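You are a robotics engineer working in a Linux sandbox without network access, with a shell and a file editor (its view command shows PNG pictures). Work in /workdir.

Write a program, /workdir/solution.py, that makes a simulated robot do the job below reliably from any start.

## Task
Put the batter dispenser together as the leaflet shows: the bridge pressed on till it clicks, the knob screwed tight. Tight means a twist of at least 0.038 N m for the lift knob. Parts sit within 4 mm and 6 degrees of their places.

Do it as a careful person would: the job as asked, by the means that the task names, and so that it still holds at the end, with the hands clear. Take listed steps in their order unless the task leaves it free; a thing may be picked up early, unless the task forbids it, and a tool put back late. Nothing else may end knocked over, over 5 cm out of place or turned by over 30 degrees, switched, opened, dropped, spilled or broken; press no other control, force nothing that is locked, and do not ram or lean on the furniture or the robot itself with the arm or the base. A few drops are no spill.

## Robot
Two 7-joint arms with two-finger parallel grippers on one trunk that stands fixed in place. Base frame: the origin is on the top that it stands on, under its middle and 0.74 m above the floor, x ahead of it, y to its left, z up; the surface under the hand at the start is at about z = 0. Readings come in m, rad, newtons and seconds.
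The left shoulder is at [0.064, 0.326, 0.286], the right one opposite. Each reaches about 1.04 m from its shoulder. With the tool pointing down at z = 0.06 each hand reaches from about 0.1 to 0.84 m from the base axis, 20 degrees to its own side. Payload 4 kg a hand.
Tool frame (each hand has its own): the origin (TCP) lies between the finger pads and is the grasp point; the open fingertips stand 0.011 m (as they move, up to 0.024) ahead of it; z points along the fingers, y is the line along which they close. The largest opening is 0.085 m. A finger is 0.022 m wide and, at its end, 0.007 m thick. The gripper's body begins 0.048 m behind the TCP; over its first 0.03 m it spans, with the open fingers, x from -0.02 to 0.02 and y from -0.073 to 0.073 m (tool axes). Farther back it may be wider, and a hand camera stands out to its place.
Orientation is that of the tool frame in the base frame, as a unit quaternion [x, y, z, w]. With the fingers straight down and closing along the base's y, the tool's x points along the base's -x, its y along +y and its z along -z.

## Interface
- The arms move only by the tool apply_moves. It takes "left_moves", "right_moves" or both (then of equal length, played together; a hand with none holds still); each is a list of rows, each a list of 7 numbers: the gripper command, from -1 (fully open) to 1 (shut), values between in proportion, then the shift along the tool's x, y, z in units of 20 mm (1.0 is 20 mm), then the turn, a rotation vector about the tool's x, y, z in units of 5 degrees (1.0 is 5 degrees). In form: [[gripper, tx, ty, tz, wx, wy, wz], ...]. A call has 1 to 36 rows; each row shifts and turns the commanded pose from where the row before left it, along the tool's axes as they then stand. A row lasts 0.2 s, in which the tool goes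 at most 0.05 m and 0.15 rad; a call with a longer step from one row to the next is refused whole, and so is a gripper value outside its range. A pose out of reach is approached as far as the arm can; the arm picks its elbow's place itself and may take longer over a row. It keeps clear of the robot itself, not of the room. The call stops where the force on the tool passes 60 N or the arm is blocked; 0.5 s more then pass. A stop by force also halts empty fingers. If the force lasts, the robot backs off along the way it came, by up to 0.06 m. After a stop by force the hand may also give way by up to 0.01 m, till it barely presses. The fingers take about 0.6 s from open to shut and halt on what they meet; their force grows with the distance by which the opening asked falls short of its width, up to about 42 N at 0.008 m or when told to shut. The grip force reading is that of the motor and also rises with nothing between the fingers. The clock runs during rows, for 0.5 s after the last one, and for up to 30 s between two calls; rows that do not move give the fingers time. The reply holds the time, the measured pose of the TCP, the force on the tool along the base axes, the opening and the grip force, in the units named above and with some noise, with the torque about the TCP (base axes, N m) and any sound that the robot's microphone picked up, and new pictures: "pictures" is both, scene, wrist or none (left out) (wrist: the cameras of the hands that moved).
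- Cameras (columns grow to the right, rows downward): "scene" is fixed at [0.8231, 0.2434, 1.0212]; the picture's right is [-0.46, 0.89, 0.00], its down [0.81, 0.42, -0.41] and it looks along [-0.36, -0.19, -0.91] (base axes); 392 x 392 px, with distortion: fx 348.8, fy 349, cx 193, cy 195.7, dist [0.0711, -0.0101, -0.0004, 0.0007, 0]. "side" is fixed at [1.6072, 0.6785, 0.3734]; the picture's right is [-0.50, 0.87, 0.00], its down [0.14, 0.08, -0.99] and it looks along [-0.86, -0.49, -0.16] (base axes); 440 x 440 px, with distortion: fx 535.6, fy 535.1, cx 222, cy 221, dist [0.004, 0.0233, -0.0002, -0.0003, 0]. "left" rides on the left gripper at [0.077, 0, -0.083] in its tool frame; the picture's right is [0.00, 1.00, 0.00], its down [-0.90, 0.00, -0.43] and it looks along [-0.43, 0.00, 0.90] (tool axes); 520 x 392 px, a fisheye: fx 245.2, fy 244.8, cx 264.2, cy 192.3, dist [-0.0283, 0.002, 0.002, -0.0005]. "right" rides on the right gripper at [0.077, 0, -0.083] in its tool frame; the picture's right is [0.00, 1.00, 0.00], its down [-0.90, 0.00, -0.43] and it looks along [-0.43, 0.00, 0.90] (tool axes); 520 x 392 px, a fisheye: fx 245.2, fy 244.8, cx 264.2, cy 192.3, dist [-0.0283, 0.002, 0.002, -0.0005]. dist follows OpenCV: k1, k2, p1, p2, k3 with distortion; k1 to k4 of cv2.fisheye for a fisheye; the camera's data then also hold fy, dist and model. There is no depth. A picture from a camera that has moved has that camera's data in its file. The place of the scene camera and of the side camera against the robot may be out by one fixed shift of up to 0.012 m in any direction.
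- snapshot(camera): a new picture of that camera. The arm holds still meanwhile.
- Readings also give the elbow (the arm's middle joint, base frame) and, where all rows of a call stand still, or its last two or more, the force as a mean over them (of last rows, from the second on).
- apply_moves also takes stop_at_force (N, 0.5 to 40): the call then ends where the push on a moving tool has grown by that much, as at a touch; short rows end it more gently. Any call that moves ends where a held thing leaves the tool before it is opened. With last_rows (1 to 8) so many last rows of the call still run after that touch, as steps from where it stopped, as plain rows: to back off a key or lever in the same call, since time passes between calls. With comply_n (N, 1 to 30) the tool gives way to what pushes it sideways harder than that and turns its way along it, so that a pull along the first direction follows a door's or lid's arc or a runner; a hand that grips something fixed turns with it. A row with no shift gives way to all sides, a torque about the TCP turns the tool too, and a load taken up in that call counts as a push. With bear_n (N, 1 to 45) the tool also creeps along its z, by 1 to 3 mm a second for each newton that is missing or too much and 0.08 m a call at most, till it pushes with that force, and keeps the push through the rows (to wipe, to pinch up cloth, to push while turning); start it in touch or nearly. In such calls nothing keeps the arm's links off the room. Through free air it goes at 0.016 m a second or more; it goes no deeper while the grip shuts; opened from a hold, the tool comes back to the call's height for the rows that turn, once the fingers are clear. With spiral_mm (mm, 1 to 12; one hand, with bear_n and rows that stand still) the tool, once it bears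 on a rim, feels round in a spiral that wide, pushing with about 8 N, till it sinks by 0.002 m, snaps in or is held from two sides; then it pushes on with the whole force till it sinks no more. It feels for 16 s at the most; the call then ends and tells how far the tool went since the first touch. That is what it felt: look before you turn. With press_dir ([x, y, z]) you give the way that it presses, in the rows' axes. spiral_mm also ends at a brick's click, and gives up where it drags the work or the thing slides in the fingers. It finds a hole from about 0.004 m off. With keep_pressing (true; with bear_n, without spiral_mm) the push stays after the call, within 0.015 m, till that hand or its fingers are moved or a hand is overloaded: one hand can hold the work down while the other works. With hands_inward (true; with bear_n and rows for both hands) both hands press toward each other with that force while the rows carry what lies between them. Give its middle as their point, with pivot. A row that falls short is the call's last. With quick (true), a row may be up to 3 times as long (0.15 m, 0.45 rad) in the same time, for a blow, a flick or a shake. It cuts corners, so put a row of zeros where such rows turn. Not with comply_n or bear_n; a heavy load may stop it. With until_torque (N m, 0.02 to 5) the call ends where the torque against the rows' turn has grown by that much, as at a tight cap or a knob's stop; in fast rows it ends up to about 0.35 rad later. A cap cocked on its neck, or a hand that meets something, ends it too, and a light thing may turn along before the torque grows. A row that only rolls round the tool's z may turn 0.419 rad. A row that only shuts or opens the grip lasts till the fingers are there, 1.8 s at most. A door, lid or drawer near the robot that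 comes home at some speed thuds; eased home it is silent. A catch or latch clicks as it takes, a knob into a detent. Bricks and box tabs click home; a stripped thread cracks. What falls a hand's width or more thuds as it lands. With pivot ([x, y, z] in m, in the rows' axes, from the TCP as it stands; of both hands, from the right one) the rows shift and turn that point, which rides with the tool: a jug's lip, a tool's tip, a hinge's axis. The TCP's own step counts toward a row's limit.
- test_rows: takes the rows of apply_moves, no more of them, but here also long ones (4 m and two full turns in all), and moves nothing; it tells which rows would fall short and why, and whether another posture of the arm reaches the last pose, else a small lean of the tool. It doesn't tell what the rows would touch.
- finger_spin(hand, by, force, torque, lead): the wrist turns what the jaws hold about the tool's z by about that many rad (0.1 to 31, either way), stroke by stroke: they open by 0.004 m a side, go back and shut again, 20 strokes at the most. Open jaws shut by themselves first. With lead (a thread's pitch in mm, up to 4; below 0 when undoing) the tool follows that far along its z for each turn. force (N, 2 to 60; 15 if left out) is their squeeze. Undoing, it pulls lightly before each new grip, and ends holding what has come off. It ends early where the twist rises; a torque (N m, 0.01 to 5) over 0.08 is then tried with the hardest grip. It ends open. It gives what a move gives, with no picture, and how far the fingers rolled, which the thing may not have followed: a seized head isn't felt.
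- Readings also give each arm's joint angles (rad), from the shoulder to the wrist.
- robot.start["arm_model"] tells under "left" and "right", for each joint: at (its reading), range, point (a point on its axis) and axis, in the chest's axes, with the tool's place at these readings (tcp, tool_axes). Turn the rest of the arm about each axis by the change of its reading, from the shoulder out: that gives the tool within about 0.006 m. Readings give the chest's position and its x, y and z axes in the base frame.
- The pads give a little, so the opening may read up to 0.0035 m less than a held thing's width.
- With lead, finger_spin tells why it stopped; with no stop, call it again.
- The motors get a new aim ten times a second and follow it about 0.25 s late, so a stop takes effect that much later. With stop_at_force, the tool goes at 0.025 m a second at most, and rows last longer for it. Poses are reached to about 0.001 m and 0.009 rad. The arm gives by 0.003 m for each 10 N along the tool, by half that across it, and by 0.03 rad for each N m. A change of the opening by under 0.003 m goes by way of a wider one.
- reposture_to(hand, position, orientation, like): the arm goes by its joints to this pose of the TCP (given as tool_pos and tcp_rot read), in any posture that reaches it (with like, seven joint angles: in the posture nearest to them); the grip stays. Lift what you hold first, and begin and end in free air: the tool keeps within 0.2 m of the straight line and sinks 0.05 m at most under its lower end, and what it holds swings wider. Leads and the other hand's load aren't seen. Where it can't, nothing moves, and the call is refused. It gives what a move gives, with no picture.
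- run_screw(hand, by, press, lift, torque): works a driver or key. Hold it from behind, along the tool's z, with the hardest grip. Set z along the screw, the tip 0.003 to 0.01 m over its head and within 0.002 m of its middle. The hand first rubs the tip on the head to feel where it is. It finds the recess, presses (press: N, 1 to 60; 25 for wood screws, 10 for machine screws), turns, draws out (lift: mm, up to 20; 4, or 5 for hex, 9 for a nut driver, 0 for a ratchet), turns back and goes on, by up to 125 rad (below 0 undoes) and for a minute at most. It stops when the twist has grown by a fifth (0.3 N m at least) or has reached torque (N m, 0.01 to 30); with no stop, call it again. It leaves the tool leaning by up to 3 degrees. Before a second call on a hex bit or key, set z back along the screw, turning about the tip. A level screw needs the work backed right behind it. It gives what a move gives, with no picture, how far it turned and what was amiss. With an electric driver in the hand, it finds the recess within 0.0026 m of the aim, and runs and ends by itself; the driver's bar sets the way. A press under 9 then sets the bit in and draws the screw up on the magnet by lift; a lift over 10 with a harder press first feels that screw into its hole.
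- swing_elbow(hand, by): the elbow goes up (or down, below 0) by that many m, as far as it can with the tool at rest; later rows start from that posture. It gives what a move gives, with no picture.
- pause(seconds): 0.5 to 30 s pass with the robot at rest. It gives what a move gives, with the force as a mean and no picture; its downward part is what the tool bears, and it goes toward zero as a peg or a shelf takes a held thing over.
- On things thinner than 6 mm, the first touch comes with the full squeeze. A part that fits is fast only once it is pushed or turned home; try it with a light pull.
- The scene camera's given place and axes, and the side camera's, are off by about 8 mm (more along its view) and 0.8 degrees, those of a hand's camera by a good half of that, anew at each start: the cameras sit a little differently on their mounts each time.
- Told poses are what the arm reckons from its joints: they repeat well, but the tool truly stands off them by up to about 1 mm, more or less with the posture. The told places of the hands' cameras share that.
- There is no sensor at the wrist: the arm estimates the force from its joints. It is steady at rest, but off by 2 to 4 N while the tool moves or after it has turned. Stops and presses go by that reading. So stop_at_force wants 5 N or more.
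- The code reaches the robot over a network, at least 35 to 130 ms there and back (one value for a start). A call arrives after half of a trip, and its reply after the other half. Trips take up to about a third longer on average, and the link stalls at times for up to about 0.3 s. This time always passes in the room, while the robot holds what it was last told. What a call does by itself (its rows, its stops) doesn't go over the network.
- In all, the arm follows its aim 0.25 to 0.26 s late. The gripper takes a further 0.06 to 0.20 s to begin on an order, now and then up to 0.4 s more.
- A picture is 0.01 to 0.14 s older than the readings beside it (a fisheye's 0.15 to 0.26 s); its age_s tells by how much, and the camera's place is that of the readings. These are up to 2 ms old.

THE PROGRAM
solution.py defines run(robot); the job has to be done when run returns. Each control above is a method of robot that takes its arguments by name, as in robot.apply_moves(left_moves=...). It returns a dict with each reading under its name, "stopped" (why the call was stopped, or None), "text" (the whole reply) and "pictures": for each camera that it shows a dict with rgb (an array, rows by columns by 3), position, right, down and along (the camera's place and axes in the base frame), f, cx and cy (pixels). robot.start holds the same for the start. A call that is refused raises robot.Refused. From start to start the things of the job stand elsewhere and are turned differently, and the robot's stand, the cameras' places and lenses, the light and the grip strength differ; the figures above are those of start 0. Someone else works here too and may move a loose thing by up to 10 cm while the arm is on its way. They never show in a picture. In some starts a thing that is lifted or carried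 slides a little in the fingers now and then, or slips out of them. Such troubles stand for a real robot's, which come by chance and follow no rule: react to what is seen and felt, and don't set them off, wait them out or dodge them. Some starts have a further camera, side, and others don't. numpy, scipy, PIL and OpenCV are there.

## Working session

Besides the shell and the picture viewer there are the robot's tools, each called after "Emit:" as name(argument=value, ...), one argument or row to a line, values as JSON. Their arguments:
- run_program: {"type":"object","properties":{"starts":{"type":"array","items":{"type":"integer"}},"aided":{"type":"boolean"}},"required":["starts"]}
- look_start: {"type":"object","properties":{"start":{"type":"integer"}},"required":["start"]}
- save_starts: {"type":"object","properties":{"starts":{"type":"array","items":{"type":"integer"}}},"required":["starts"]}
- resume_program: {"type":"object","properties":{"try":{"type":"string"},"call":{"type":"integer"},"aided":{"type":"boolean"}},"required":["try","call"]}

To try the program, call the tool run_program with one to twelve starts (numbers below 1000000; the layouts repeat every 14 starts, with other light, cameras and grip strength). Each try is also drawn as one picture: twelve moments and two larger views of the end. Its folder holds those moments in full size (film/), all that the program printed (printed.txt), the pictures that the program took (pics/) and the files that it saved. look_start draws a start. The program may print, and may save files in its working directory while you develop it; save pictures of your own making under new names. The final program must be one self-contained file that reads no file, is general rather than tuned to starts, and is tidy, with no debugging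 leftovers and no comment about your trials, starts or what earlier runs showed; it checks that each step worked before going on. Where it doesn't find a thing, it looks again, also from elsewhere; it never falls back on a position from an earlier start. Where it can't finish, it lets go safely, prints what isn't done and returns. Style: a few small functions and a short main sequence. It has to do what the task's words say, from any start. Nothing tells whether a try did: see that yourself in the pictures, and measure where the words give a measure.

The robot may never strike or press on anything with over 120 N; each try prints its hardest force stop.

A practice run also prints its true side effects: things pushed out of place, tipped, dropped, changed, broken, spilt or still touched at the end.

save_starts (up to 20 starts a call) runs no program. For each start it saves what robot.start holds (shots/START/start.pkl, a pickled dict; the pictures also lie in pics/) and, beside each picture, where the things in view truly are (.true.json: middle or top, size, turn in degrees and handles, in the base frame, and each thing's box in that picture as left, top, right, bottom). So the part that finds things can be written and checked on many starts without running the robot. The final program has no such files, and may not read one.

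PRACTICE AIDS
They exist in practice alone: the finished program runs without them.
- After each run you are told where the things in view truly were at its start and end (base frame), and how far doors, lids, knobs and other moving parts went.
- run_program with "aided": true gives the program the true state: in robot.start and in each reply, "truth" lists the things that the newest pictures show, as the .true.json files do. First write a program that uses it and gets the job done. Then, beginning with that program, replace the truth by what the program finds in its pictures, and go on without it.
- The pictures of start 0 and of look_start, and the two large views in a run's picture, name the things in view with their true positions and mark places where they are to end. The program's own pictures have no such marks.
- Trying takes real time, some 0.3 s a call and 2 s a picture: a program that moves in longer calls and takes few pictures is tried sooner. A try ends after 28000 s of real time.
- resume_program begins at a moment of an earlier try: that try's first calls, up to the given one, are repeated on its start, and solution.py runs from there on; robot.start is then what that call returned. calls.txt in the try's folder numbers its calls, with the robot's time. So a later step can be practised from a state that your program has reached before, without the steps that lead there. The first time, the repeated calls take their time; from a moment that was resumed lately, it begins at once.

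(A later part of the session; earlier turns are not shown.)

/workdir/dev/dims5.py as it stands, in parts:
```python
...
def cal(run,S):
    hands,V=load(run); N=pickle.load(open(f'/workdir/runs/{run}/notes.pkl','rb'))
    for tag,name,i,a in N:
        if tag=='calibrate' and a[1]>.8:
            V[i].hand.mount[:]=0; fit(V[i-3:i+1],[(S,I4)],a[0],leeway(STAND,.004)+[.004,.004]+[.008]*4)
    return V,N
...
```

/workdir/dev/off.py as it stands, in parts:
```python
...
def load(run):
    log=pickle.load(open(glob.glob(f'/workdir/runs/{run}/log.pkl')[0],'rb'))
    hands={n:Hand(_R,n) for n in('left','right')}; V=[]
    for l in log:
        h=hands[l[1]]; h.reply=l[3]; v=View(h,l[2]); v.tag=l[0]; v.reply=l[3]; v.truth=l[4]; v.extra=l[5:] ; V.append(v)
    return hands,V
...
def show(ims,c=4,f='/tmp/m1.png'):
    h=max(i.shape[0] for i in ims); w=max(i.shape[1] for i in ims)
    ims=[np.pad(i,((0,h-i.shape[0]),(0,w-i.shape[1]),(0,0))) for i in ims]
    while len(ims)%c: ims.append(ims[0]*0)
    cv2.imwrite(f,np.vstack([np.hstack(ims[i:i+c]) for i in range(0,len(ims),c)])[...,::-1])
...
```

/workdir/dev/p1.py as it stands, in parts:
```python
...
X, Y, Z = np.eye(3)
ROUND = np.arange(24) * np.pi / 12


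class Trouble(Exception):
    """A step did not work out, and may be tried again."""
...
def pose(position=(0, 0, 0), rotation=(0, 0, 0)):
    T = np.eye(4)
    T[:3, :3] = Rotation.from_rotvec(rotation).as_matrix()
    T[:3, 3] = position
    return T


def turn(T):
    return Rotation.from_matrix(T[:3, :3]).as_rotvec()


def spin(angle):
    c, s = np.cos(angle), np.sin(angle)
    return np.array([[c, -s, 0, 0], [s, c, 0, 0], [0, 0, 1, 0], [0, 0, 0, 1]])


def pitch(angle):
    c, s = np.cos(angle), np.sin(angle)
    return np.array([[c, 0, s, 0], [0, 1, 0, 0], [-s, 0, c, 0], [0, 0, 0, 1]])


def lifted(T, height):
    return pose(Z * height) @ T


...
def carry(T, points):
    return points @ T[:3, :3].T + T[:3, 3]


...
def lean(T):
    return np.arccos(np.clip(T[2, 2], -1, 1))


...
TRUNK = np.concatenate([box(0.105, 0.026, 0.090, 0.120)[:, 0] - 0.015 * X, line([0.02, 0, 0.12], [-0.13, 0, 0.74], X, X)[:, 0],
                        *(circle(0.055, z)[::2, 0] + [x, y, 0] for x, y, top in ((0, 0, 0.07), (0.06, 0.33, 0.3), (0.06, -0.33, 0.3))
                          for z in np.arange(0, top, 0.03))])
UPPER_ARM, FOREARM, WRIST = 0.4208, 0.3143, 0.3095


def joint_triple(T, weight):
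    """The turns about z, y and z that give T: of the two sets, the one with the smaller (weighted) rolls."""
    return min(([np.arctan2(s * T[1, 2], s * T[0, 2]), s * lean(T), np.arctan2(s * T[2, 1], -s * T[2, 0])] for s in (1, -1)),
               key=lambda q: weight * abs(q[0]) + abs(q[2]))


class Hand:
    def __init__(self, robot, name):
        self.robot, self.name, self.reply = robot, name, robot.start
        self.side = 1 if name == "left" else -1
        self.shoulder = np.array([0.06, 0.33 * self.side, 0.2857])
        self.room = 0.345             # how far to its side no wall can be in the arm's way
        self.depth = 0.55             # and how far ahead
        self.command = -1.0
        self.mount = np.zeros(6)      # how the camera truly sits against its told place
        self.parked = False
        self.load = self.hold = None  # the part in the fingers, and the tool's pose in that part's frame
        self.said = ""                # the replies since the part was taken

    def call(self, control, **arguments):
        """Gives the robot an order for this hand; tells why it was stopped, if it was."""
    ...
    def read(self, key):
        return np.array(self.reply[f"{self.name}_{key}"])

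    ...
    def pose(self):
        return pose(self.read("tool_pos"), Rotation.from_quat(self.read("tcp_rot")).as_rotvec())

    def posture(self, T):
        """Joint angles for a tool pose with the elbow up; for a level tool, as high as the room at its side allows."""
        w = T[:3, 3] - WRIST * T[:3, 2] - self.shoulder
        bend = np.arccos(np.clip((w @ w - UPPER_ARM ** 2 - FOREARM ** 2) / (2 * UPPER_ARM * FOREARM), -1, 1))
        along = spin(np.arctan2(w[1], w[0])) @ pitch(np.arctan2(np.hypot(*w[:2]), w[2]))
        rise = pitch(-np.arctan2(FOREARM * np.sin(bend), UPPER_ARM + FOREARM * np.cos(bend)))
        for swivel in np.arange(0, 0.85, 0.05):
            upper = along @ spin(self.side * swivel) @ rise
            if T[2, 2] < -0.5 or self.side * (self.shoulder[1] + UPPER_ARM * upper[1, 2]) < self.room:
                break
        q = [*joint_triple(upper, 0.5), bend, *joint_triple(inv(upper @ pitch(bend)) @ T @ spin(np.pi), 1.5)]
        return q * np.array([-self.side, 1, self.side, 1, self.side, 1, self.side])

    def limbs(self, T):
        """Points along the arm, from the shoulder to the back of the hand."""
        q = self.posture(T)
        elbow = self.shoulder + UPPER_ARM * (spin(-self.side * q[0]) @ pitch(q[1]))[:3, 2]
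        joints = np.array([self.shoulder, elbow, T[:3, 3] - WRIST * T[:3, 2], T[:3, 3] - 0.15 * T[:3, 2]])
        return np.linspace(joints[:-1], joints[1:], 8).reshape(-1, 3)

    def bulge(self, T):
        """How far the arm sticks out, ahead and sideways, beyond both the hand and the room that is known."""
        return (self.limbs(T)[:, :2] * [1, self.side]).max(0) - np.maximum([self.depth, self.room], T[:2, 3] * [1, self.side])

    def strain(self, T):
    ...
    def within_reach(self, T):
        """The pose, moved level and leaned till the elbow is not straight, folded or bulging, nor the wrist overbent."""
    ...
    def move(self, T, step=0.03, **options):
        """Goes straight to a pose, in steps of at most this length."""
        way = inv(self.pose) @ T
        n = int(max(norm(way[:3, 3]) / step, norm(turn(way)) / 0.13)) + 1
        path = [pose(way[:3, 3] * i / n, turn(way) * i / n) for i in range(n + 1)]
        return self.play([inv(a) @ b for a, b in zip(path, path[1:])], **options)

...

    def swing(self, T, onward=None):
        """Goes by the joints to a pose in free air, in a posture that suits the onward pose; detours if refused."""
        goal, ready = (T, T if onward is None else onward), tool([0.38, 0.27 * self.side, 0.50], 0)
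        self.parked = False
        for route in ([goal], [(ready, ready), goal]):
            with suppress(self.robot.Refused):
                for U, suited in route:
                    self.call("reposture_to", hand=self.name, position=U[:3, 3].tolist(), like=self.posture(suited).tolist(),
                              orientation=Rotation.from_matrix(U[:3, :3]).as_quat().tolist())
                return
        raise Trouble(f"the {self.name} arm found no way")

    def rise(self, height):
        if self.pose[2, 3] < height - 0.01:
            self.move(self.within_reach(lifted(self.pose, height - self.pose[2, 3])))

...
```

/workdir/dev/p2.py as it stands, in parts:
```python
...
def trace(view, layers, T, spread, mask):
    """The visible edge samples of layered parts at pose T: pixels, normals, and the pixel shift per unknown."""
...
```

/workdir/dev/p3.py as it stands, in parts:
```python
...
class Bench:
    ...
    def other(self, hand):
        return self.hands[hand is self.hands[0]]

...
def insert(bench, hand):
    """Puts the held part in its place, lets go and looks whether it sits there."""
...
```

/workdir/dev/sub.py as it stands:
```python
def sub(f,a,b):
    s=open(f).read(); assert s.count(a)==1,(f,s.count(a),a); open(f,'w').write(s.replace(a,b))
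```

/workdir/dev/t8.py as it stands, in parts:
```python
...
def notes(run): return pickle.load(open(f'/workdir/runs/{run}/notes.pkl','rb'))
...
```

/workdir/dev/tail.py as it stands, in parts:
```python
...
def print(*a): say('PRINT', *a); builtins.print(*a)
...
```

View /workdir/start0/pics/000_scene.png

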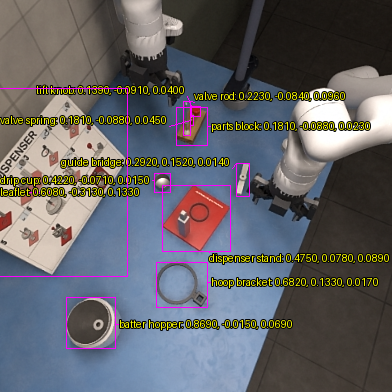

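```bash
cd /workdir/runs; for r in 01[5-9]* 02*; do echo "== $r: $(grep -c '^gripped' $r/dev.txt) grips; $(grep -c INJECTED $r/dev.txt) inj; $(tail -1 $r/dev.txt)"; grep -A1 -e 'slipped' -e 'missed' $r/dev.txt | grep -v '^--' | cut -c1-260; done 2>/dev/null | head -120
```

```text
== 015_start2: 3 grips; 0 inj; felt hopper #162 419s r [0.1744 0.1172 0.1834] F [-3.7  0.9  6.1] w 0.0052 36.7 true [0.212, 0.148, 0.114] [0.052, 0.175] -60.0 1
== 015_start4: 2 grips; 0 inj; gripped hoop #107 282s r [0.2875 0.2572 0.0352] F [-1.9  0.8 -1.9] w 0.0 35.9 true [0.332, 0.281, 0.017] [0.0, 0.034] 89.0 0
== 016_start4: 7 grips; 0 inj; {'last': 1797989273, 'cpu': 22, 'apply_moves ': 135, 'apply_moves  n': 108, 'reposture_to ': 211, 'reposture_to  n': 38, 'pause ': 52, 'pause  n': 56, 'snapshot ': 54, 'snapshot  n': 56, 'apply_moves stop_at_force': 144, 'apply_moves stop_at_force n': 48}
== 017_start2: 8 grips; 0 inj; END #352 900s cpu 23
== 018_start14: 0 grips; 0 inj; END #62 186s cpu 4
== 018_start15: 8 grips; 0 inj; END #401 884s cpu 33
== 018_start23: 1 grips; 0 inj; END #113 297s cpu 20
PRINT Trying again: the cup slipped out.
Traceback (most recent call last):
<run_path>.Lost: the cup slipped out

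== 018_start27: 3 grips; 0 inj; END #172 403s cpu 24
== 019_start15: 0 grips; 0 inj; total [-0.2  0.4 -2.7]
== 020_start15: 0 grips; 0 inj; END #342 666s cpu 3
== 021_start27: 1 grips; 0 inj; END #100 277s cpu 21
PRINT Trying again: the cup slipped out.
Traceback (most recent call last):
<run_path>.Lost: the cup slipped out

== 022_start2: 6 grips; 0 inj; END #280 647s cpu 92
== 023_start15: 0 grips; 0 inj; END #25 1072s cpu 419
== 024_start15: 0 grips; 0 inj; END #21 1114s cpu 347
== 025_start23: 10 grips; 0 inj; END #421 1057s cpu 49
PRINT Trying again: the hopper slipped out.
   truth {'name': 'batter hopper', 'centre': [0.323, 0.185, 0.035], 'size': [0.114, 0.114, 0.12], 'yaw': -38.0, 'tilt': 63, 'foot_top_z': [-0.056, 0.126]}
== 025_start27: 8 grips; 0 inj; END #413 1149s cpu 47
== 026_start27: 0 grips; 0 inj; END #12 1024s cpu 1362
== 027_start28: 7 grips; 0 inj; END #519 1077s cpu 61
== 027_start31: 7 grips; 0 inj; END #663 1497s cpu 88
== 027_start33: 7 grips; 0 inj; END #694 1249s cpu 79
PRINT Trying again: the cup slipped out.
   truth {'name': 'drip cup', 'centre': [0.214, -0.006, 0.027], 'size': [0.05, 0.05, 0.03], 'yaw': 82.0, 'tilt': 0, 'foot_top_z': [0.012, 0.042]}
PRINT Trying again: the cup slipped out.
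   truth {'name': 'drip cup', 'centre': [0.213, 0.06, 0.027], 'size': [0.05, 0.05, 0.03], 'yaw': 51.0, 'tilt': 0, 'foot_top_z': [0.012, 0.042]}
PRINT Trying again: the hopper slipped out.
   truth {'name': 'batter hopper', 'centre': [0.381, 0.464, 0.082], 'size': [0.114, 0.114, 0.12], 'yaw': -61.0, 'tilt': 13, 'foot_top_z': [0.006, 0.158]}
== 027_start34: 1 grips; 0 inj; END #280 683s cpu 68
PRINT Trying again: the cup slipped out.
   truth {'name': 'drip cup', 'centre': [0.283, 0.056, 0.027], 'size': [0.05, 0.05, 0.03], 'yaw': 167.0, 'tilt': 0, 'foot_top_z': [0.012, 0.042]}
== 027_start36: 8 grips; 0 inj; END #363 909s cpu 57
== 027_start40: 18 grips; 0 inj; END #832 1900s cpu 106
PRINT Trying again: the cup slipped out.
   truth {'name': 'drip cup', 'centre': [0.501, -0.134, 0.015], 'size': [0.05, 0.05, 0.03], 'yaw': -65.0, 'tilt': 0, 'foot_top_z': [0.0, 0.03]}
PRINT Trying again: the cup slipped out.
   truth {'name': 'drip cup', 'centre': [0.205, 0.226, 0.028], 'size': [0.05, 0.05, 0.03], 'yaw': 172.0, 'tilt': 2, 'foot_top_z': [0.012, 0.044]}
PRINT Trying again: the hopper slipped out.
   truth {'name': 'batter hopper', 'centre': [0.665, -0.129, 0.04], 'size': [0.114, 0.114, 0.12], 'yaw': 14.0, 'tilt': 56, 'foot_top_z': [-0.046, 0.127]}
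PRINT Trying again: the knob slipped out.
   truth {'name': 'lift knob', 'centre': [0.402, 0.07, 0.014], 'size': [0.03, 0.03, 0.028], 'yaw': 15.0, 'tilt': 0, 'foot_top_z': [0.0, 0.028]}
PRINT Trying again: the fingers missed the knob.
   truth {'name': 'lift knob', 'centre': [0.312, 0.097, 0.093], 'size': [0.03, 0.03, 0.028], 'yaw': -73.0, 'tilt': 63, 'foot_top_z': [0.068, 0.118]}
```

```bash
cd /workdir/dev; cat > t25.py <<'E'
from off import *
ims=[]
for run in ('027_start33','027_start34','027_start40','025_start23','022_start2'):
    N=pickle.load(open(f'/workdir/runs/{run}/notes.pkl','rb')); log=pickle.load(open(f'/workdir/runs/{run}/log.pkl','rb'))
    seen=[(n[1],n[2]) for n in N if n[0]=='far']
    print(run,seen)
    for name,i in seen[:4]:
        im=(255*(log[i][2]['rgb']/255)**.8).astype(np.uint8)[20:330,70:450].copy()
        cv2.putText(im,f'{run[4:]} {name} {i}',(3,14),0,.5,(255,255,0)); ims.append(im)
show(ims[:16],4)
E
python t25.py
```

```text
027_start33 [('cup', 19), ('hopper', 41), ('hopper', 45), ('hopper', 49)]
027_start34 [('cup', 21), ('cup', 25), ('cup', 38), ('cup', 43)]
027_start40 [('cup', 19), ('hopper', 43), ('knob', 77), ('knob', 90), ('knob', 101), ('knob', 107), ('knob', 110), ('knob', 113), ('knob', 118), ('knob', 121)]
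025_start23 [('hopper', 31)]
022_start2 []
```

View /tmp/m1.png

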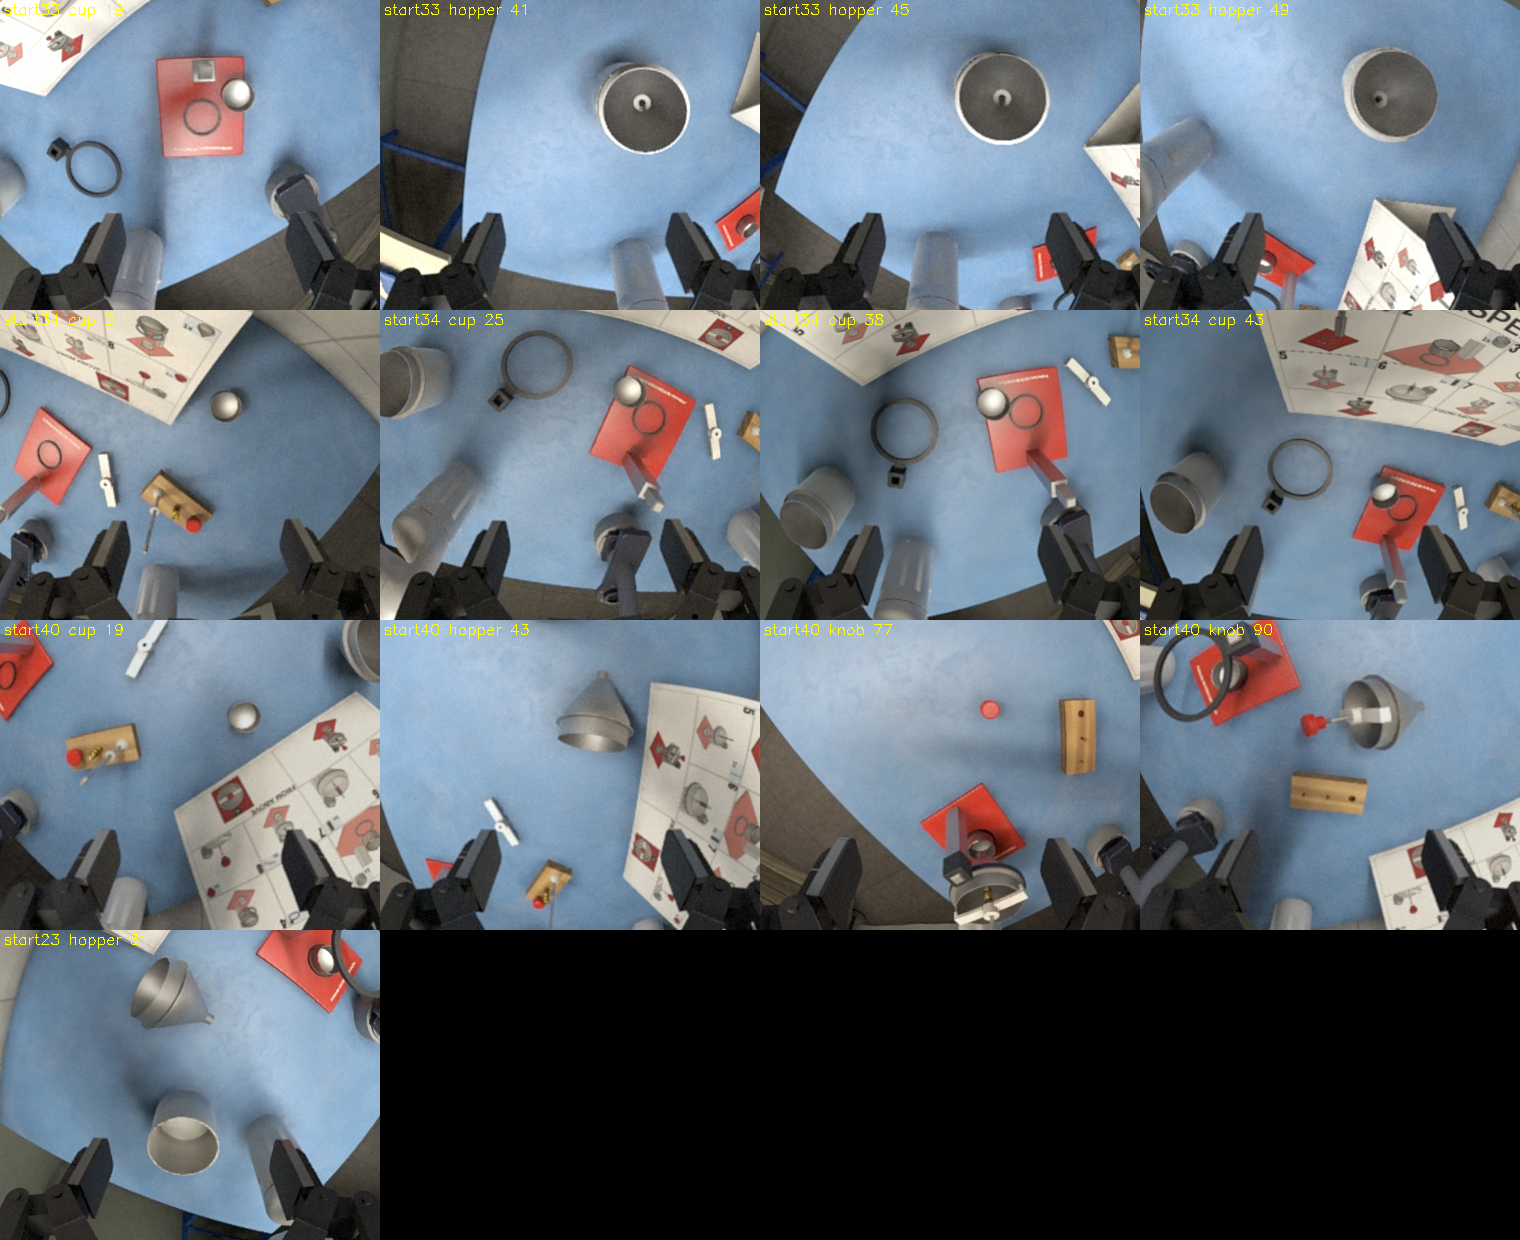

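```bash
cd /workdir/dev; cp p1.py p1.bak; cp p2.py p2.bak; cp p3.py p3.bak; cat sub.py; cat > /tmp/e1.py <<'E'
import sys; sys.path.insert(0,'/workdir/dev')
from sub import sub
sub('p1.py','''UPPER_ARM, FOREARM, WRIST = 0.4208, 0.3143, 0.3095


def joint_triple(T, weight):
    """The turns about z, y and z that give T: of the two sets, the one with the smaller (weighted) rolls."""
    return min(([np.arctan2(s * T[1, 2], s * T[0, 2]), s * lean(T), np.arctan2(s * T[2, 1], -s * T[2, 0])] for s in (1, -1)),
               key=lambda q: weight * abs(q[0]) + abs(q[2]))
''','''UPPER_ARM, FOREARM, WRIST = 0.4208, 0.3143, 0.3095
JOINT_ENDS = np.array([3.0, 2.15, 3.0, 2.48, 3.0, 2.0, 3.0])


def joint_triple(T, like, weight):
    """The turns about z, y and z that give T: of the two sets, the one whose (weighted) rolls are nearer to like."""
    return min(([np.arctan2(s * T[1, 2], s * T[0, 2]), s * lean(T), np.arctan2(s * T[2, 1], -s * T[2, 0])] for s in (1, -1)),
               key=lambda q: abs(q - like) @ [weight, 0, 1])
''')
sub('p1.py','''        self.room = 0.345 ''','''        self.signs = np.array([-self.side, 1, self.side, 1, self.side, 1, self.side])
        self.other = None
        self.room = 0.345 ''')
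sub('p1.py','''    def posture(self, T):
''','''    def posture(self, T, like=np.zeros(7)):
''')
sub('p1.py','''        q = [*joint_triple(upper, 0.5), bend, *joint_triple(inv(upper @ pitch(bend)) @ T @ spin(np.pi), 1.5)]
        return q * np.array([-self.side, 1, self.side, 1, self.side, 1, self.side])

    def limbs(self, T):
        """Points along the arm, from the shoulder to the back of the hand."""
        q = self.posture(T)
        elbow = self.shoulder + UPPER_ARM * (spin(-self.side * q[0]) @ pitch(q[1]))[:3, 2]
        joints = np.array([self.shoulder, elbow, T[:3, 3] - WRIST * T[:3, 2], T[:3, 3] - 0.15 * T[:3, 2]])
        return np.linspace(joints[:-1], joints[1:], 8).reshape(-1, 3)

    def bulge(self, T):
        """How far the arm sticks out, ahead and sideways, beyond both the hand and the room that is known."""
        return (self.limbs(T)[:, :2] * [1, self.side]).max(0) - np.maximum([self.depth, self.room], T[:2, 3] * [1, self.side])
''','''        wrist, like = inv(upper @ pitch(bend)) @ T @ spin(np.pi), like * self.signs
        return self.signs * [*joint_triple(upper, like[:3], 0.5), bend, *joint_triple(wrist, like[4:], 1.5)]

    def frames(self, q):
        """The poses of the elbow, the wrist and the tool at these joint angles."""
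        q = q * self.signs
        elbow = pose(self.shoulder) @ spin(q[0]) @ pitch(q[1]) @ spin(q[2]) @ pose(UPPER_ARM * Z)
        wrist = elbow @ pitch(q[3]) @ pose(FOREARM * Z)
        return elbow, wrist, wrist @ spin(q[4]) @ pitch(q[5]) @ spin(q[6] + np.pi) @ pose(WRIST * Z)

    def limbs(self, q):
        """Points along the arm, from the shoulder to the back of the hand."""
        elbow, wrist, T = self.frames(q)
        joints = np.array([self.shoulder, elbow[:3, 3], wrist[:3, 3], carry(T, -0.15 * Z)])
        return np.linspace(joints[:-1], joints[1:], 8, axis=1).reshape(-1, 3)

    def bulge(self, T):
        """How far the arm sticks out, ahead and sideways, beyond both the hand and the room that is known."""
        farthest = (self.limbs(self.posture(T))[:, :2] * [1, self.side]).max(0)
        return farthest - np.maximum([self.depth, self.room], T[:2, 3] * [1, self.side])
''')
s=open('p1.py').read(); a=s.index('    def swing(self'); b=s.index('    def rise(self')
s=s[:a]+'''    def route(self, goal):
        """Postures that lead to the goal, bent so that the arm keeps in the known room, high, and off the robot."""
        start = self.read("joint angles")
        robot = cKDTree(np.r_[TRUNK[TRUNK[:, 2] > 0.3], self.other.limbs(self.other.read("joint angles"))])

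        def excess(q):
            points = np.r_[self.limbs(q)[4:], self.frames(q)[2][None, :3, 3]]
            x, y, z = points.T
            return np.array([x.max() - self.depth, (y * self.side).max() - self.room, -0.15 - x.min(),
                             0.42 + 0.13 * bool(self.load) - z.min(), 0.2 - robot.query(points)[0].min()])

        allowed = np.max([np.zeros(5), excess(start), excess(goal)], 0) + 0.01
        bends = RANDOM.normal(0, 0.4, (150, 7)) * np.linspace(0, 1.5, 150)[:, None]
        along = np.linspace(0, 1, 17)[:, None]
        routes = np.clip(start + along * (goal - start) + bends[:, None] * np.sin(np.pi * along), -JOINT_ENDS, JOINT_ENDS)
        best = np.inf, routes[0]
        for bend, route in zip(bends, routes):
            if 0.02 * norm(bend) < best[0]:
                cost = 0.02 * norm(bend) + np.maximum(np.max([excess(q) for q in route], 0) - allowed, 0).sum()
                best = min(best, (cost, route), key=lambda choice: choice[0])
        return best[1]

    def hop(self, route, T):
        """Follows a route of postures to a pose, in pieces that are near enough to straight."""
        tips = np.array([self.frames(q)[2][:3, 3] for q in route])
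        plain = np.array([self.frames(q)[2][:3, 3] for q in np.linspace(route[0], route[-1], len(route))])
        straight = np.linspace(tips[0], tips[-1], len(route))
        if len(route) > 2 and (abs(route - np.linspace(route[0], route[-1], len(route))).max() > 0.1
                               or norm(plain - straight, axis=1).max() > 0.14 or plain[:, 2].min() < straight[:, 2].min() - 0.03):
            half = len(route) // 2
            self.hop(route[:half + 1], self.frames(route[half])[2])
            self.hop(route[half:], T)
        else:
            self.call("reposture_to", hand=self.name, position=T[:3, 3].tolist(), like=route[-1].tolist(),
                      orientation=Rotation.from_matrix(T[:3, :3]).as_quat().tolist())

    def swing(self, T, onward=None):
        """Goes by the joints to a pose in free air, in a posture that suits the onward pose."""
        self.parked = False
        for _ in range(3):
            with suppress(self.robot.Refused):
                return self.hop(self.route(self.posture(T, self.posture(T if onward is None else onward))), T)
            self.move(self.within_reach(lifted(self.pose, 0.05)))
        raise Trouble(f"the {self.name} arm found no way")

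'''+s[b:]
s=s.replace("ROUND = np.arange(24) * np.pi / 12\n","ROUND = np.arange(24) * np.pi / 12\nRANDOM = np.random.default_rng(0)\n")
open('p1.py','w').write(s)
E
python /tmp/e1.py
cat > t26.py <<'E'
from off import *
from off import _R
import collections
H={n:Hand(_R,n) for n in('left','right')}; H['left'].other=H['right']; H['right'].other=H['left']
for run in sys.argv[1:]:
    tr=pickle.load(open(f'/workdir/runs/{run}/trace.pkl','rb')); st=pickle.load(open(f'/workdir/runs/{run}/states.pkl','rb'))['cup']
    last=None; E=[]; out=[]; t0=time.time()
    for n,k,kw,r in tr:
        if k=='snapshot': continue
        if n>st['call']:
            for h,s in zip(H.values(),st['hands']): h.room,h.depth=s[3:5]
        else:
            for h in H.values(): h.room,h.depth=.345,.55
        for h in H.values():
            h.reply=r; D=inv(h.pose)@h.frames(h.read('joint angles'))[2]; E.append([norm(D[:3,3]),norm(turn(D))])
        if k=='reposture_to' and last:
            for h in H.values(): h.reply=last
            h=H[kw['hand']]; T=pose(kw['position'],Rotation.from_quat(kw['orientation']).as_rotvec()); calls=[]
            h.call=lambda *a,**k:calls.append(k)
            q=h.posture(T,np.array(kw['like'])); R=h.route(q); h.hop(R,T); bend=R[8]-(R[0]+R[-1])/2
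            h.reply=r; dq=abs(h.read('joint angles')-q).max()
            out.append('%d%s:%d%s%s'%(n,h.name[0],len(calls),'(b%.1f)'%norm(bend) if norm(bend)>.01 else '','[dq %.1f]'%dq if dq>.3 else ''))
        last=r
    print(run,np.max(E,0),'%.0fs'%(time.time()-t0),' '.join(out))
E
python t26.py 027_start28 027_start36 027_start40
```

```text
def sub(f,a,b):
    s=open(f).read(); assert s.count(a)==1,(f,s.count(a),a); open(f,'w').write(s.replace(a,b))
027_start28 [0.0132 0.0051] 1s 2l:1 5l:1 8l:1 11l:1 14l:1 16r:1 19r:1 22r:1 25r:1 28r:1 29l:1 32l:1 35l:1 38l:1 42l:1 43r:1(b0.1) 46r:1 49r:1 52r:1 56r:1 58r:1 74r:1 88r:1 95r:1 97l:1 113l:1 145l:1 153l:1(b0.0) 169l:1 183l:1(b0.1) 191l:1 207l:1 221l:1 229l:1 245l:1 275l:1 282l:1 284r:2 298r:1 316r:1 323r:1 325l:2 341l:1 353r:2(b0.5)[dq 1.4] 354r:1 357l:1 366l:1 372l:1 374r:2 383r:1 390r:2 392l:2[dq 0.5] 404l:1 411l:1 413r:1 422r:1(b0.0) 429l:1 432l:1 435l:1 438l:1 441l:1 442r:1 445r:1 448r:1 451r:1 454r:1 456l:1 463l:1 466l:1 469l:1 472l:1 475l:1 476r:1 479r:1 482r:1 485r:1 488r:1 490r:2 499r:1 506r:1 508l:1 512l:1(b0.0) 516l:1(b0.0) 519l:1(b0.0)
027_start36 [0.0183 0.0042] 1s 2l:1 5l:1 8l:1 11l:1 14l:1 15r:1 18r:1 21r:1 24r:1 27r:1 28l:2 31l:1 34l:1 37l:1 41l:1 42r:2 45r:1 48r:1 51r:1 55r:2 57r:1 73r:1 87r:1 95r:1 111r:1 128r:1 135r:2 137l:1 151l:1 165l:1 173l:1 189l:1 203l:1 211l:1 227l:1 254l:1 262l:1 278l:1 296l:1 304l:1 320l:1 331r:4(b0.7) 352r:4(b0.5) 356l:1(b0.1) 363l:1
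027_start40 [0.0112 0.0049] 1s 4l:1 7l:1 10l:1 13l:1 14r:1 17r:1 20r:1 23r:1 26r:1 27l:1 30l:1 33l:1 36l:1 40l:1 41r:2 44r:1 47r:1 50r:1 54r:2 56r:1 73r:1 81r:1 95r:1 107r:2 109l:1[dq 0.3] 116l:1 118r:2 134r:1 147r:2 149l:1 157l:1 173l:1 207l:1 224l:1 231l:1 233r:1 250r:1(b0.0) 258r:1 274r:2(b0.1)[dq 0.4] 281r:1 297r:1 310r:2 312l:1 319l:1 321r:1 337r:1 350r:2 352l:1 359l:1 361r:1 377r:1 394r:2 396l:1 403l:1 405r:1 421r:1 438r:2 440l:1 448l:1[dq 0.4] 464l:1 471l:1 487l:1 495l:1 511l:1 517l:1 525l:1 541l:1 549l:1 565l:1 572l:1 588l:1 595l:1 597r:1 613r:1 625l:1 626l:1 629r:1 636r:1 645r:1 652l:1 655l:1 658l:1 661l:1 664l:1 665r:1 668r:1 671r:1 674r:1 677r:1 679l:2 688l:1 696l:1[dq 0.6] 704l:2(b0.2)[dq 0.7] 712l:1[dq 0.6] 728l:2 730r:1 737r:1 739l:1 747l:1 749r:1 757r:1(b0.1)[dq 0.4] 766r:2(b0.2) 774r:1 786r:2 788l:2[dq 0.3] 796l:2 798r:1 805r:1 807l:3[dq 0.5] 816l:2 824l:2[dq 0.4] 832l:2
```

```bash
cd /workdir/runs; for r in 016* 017* 018_start15 02[05]* 027*; do grep -h -e '^on tip' -e '^pulled' $r/dev.txt | head -3 | cut -c1-170 | sed "s/^/${r} /"; done; grep -h -B1 -A1 '^pressed' 027_start36/dev.txt | cut -c1-330; cat /workdir/dev/exp6.py | head -40
```

```text
017_start2 on tip knob #320 648s l [0.2062 0.1494 0.2645] F [ 0.  -0.4  0.1] w 0.03 38.8 true [0.206, 0.15, 0.245] [0.231, 0.259] 71.0 1
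017_start2 pulled knob #332 682s l [0.2055 0.1473 0.2635] F [-0.3 -2.8  0.5] w 0.03 39.0 true [0.205, 0.147, 0.244] [0.23, 0.258] 145.0 1
018_start15 on tip knob #353 787s l [0.248  0.0751 0.2647] F [ 0.7  1.8 -0.3] w 0.03 23.6 true [0.247, 0.076, 0.246] [0.231, 0.26] 90.0 1
018_start15 pulled knob #365 820s l [0.2473 0.0754 0.2641] F [ 1.2  0.  -0.6] w 0.03 23.8 true [0.246, 0.075, 0.245] [0.231, 0.259] 163.0 0
025_start23 on tip knob #371 783s r [ 0.156  -0.0101  0.2651] F [ 0.9 -1.  -0.3] M -0.390 w 0.0299 29.7 true [0.156, -0.01, 0.245] [0.231, 0.259] -112.0 0
025_start23 pulled knob #383 817s r [ 0.1561 -0.0102  0.2651] F [ 1.7 -6.1 -6. ] M -0.070 w 0.0299 30.5 true [0.156, -0.01, 0.245] [0.231, 0.259] -38.0 0
025_start27 on tip knob #343 706s r [0.4833 0.0219 0.2641] F [2.  0.3 1.8] M 0.150 w 0.0295 20.7 true [0.484, 0.022, 0.245] [0.231, 0.259] 177.0 1
025_start27 pulled knob #355 742s r [0.4826 0.0211 0.2672] F [ 5.3  1.  -6.8] M 0.030 w 0.0295 20.7 true [0.483, 0.021, 0.248] [0.234, 0.262] -110.0 0
027_start28 on tip knob #351 707s l [0.4588 0.0785 0.2652] F [ 0.5 -0.6  0.5] M 0.020 w 0.03 19.8 true [0.459, 0.08, 0.245] [0.231, 0.259] 112.0 1
027_start31 on tip knob #330 717s l [ 0.5315 -0.0906  0.2651] F [ 0.5  0.7 -0.7] M 0.270 w 0.03 27.1 true [0.532, -0.09, 0.245] [0.231, 0.259] 102.0 0
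027_start36 on tip knob #329 666s l [ 0.2337 -0.0034  0.2649] F [-0.2  1.6  1.1] M 0.180 w 0.0299 34.1 true [0.234, -0.003, 0.245] [0.231, 0.259] 80.0 0
027_start36 pulled knob #341 698s l [ 0.2332 -0.0029  0.2651] F [ 0.7 -2.2 -5.2] M 0.370 w 0.0299 33.5 true [0.233, -0.003, 0.245] [0.231, 0.259] 154.0 0
027_start40 on tip knob #623 1379s r [0.2042 0.2232 0.2648] F [-1.  -0.9  1.6] M 0.010 w 0.0295 27.3 true [0.205, 0.223, 0.245] [0.231, 0.259] 165.0 1

def resume(robot, *a):
    bench = Bench(robot); o, h = bench.hands; h.command = 0.; o.command = 1.0
    def st(tag):
        k, r = TRUE['knob'], TRUE['rod']
        say(tag, 'knob-rod', (k['yaw'] - r['yaw']) % 360, 'rod', r['yaw'], 'bridge', TRUE['bridge']['yaw'], 'z', k['foot_top_z'], r['foot_top_z'], 'Fh', o.read('force'), o.pose[:3, 3])
    def sp(t):
        h.call('finger_spin', hand='right', by=.5, force=15, torque=t, lead=1.0); st('spin %.3f' % t)
    sp(.04); sp(.045)
    for f in (5, 8):
        o.play([pose()] * 8, bear_n=f, press_dir=(-o.pose[2, :3]).tolist(), keep_pressing=True); st('bear %d' % f)
        sp(.045); sp(.05); sp(.06); sp(.07)
RESUME = (1,)
```

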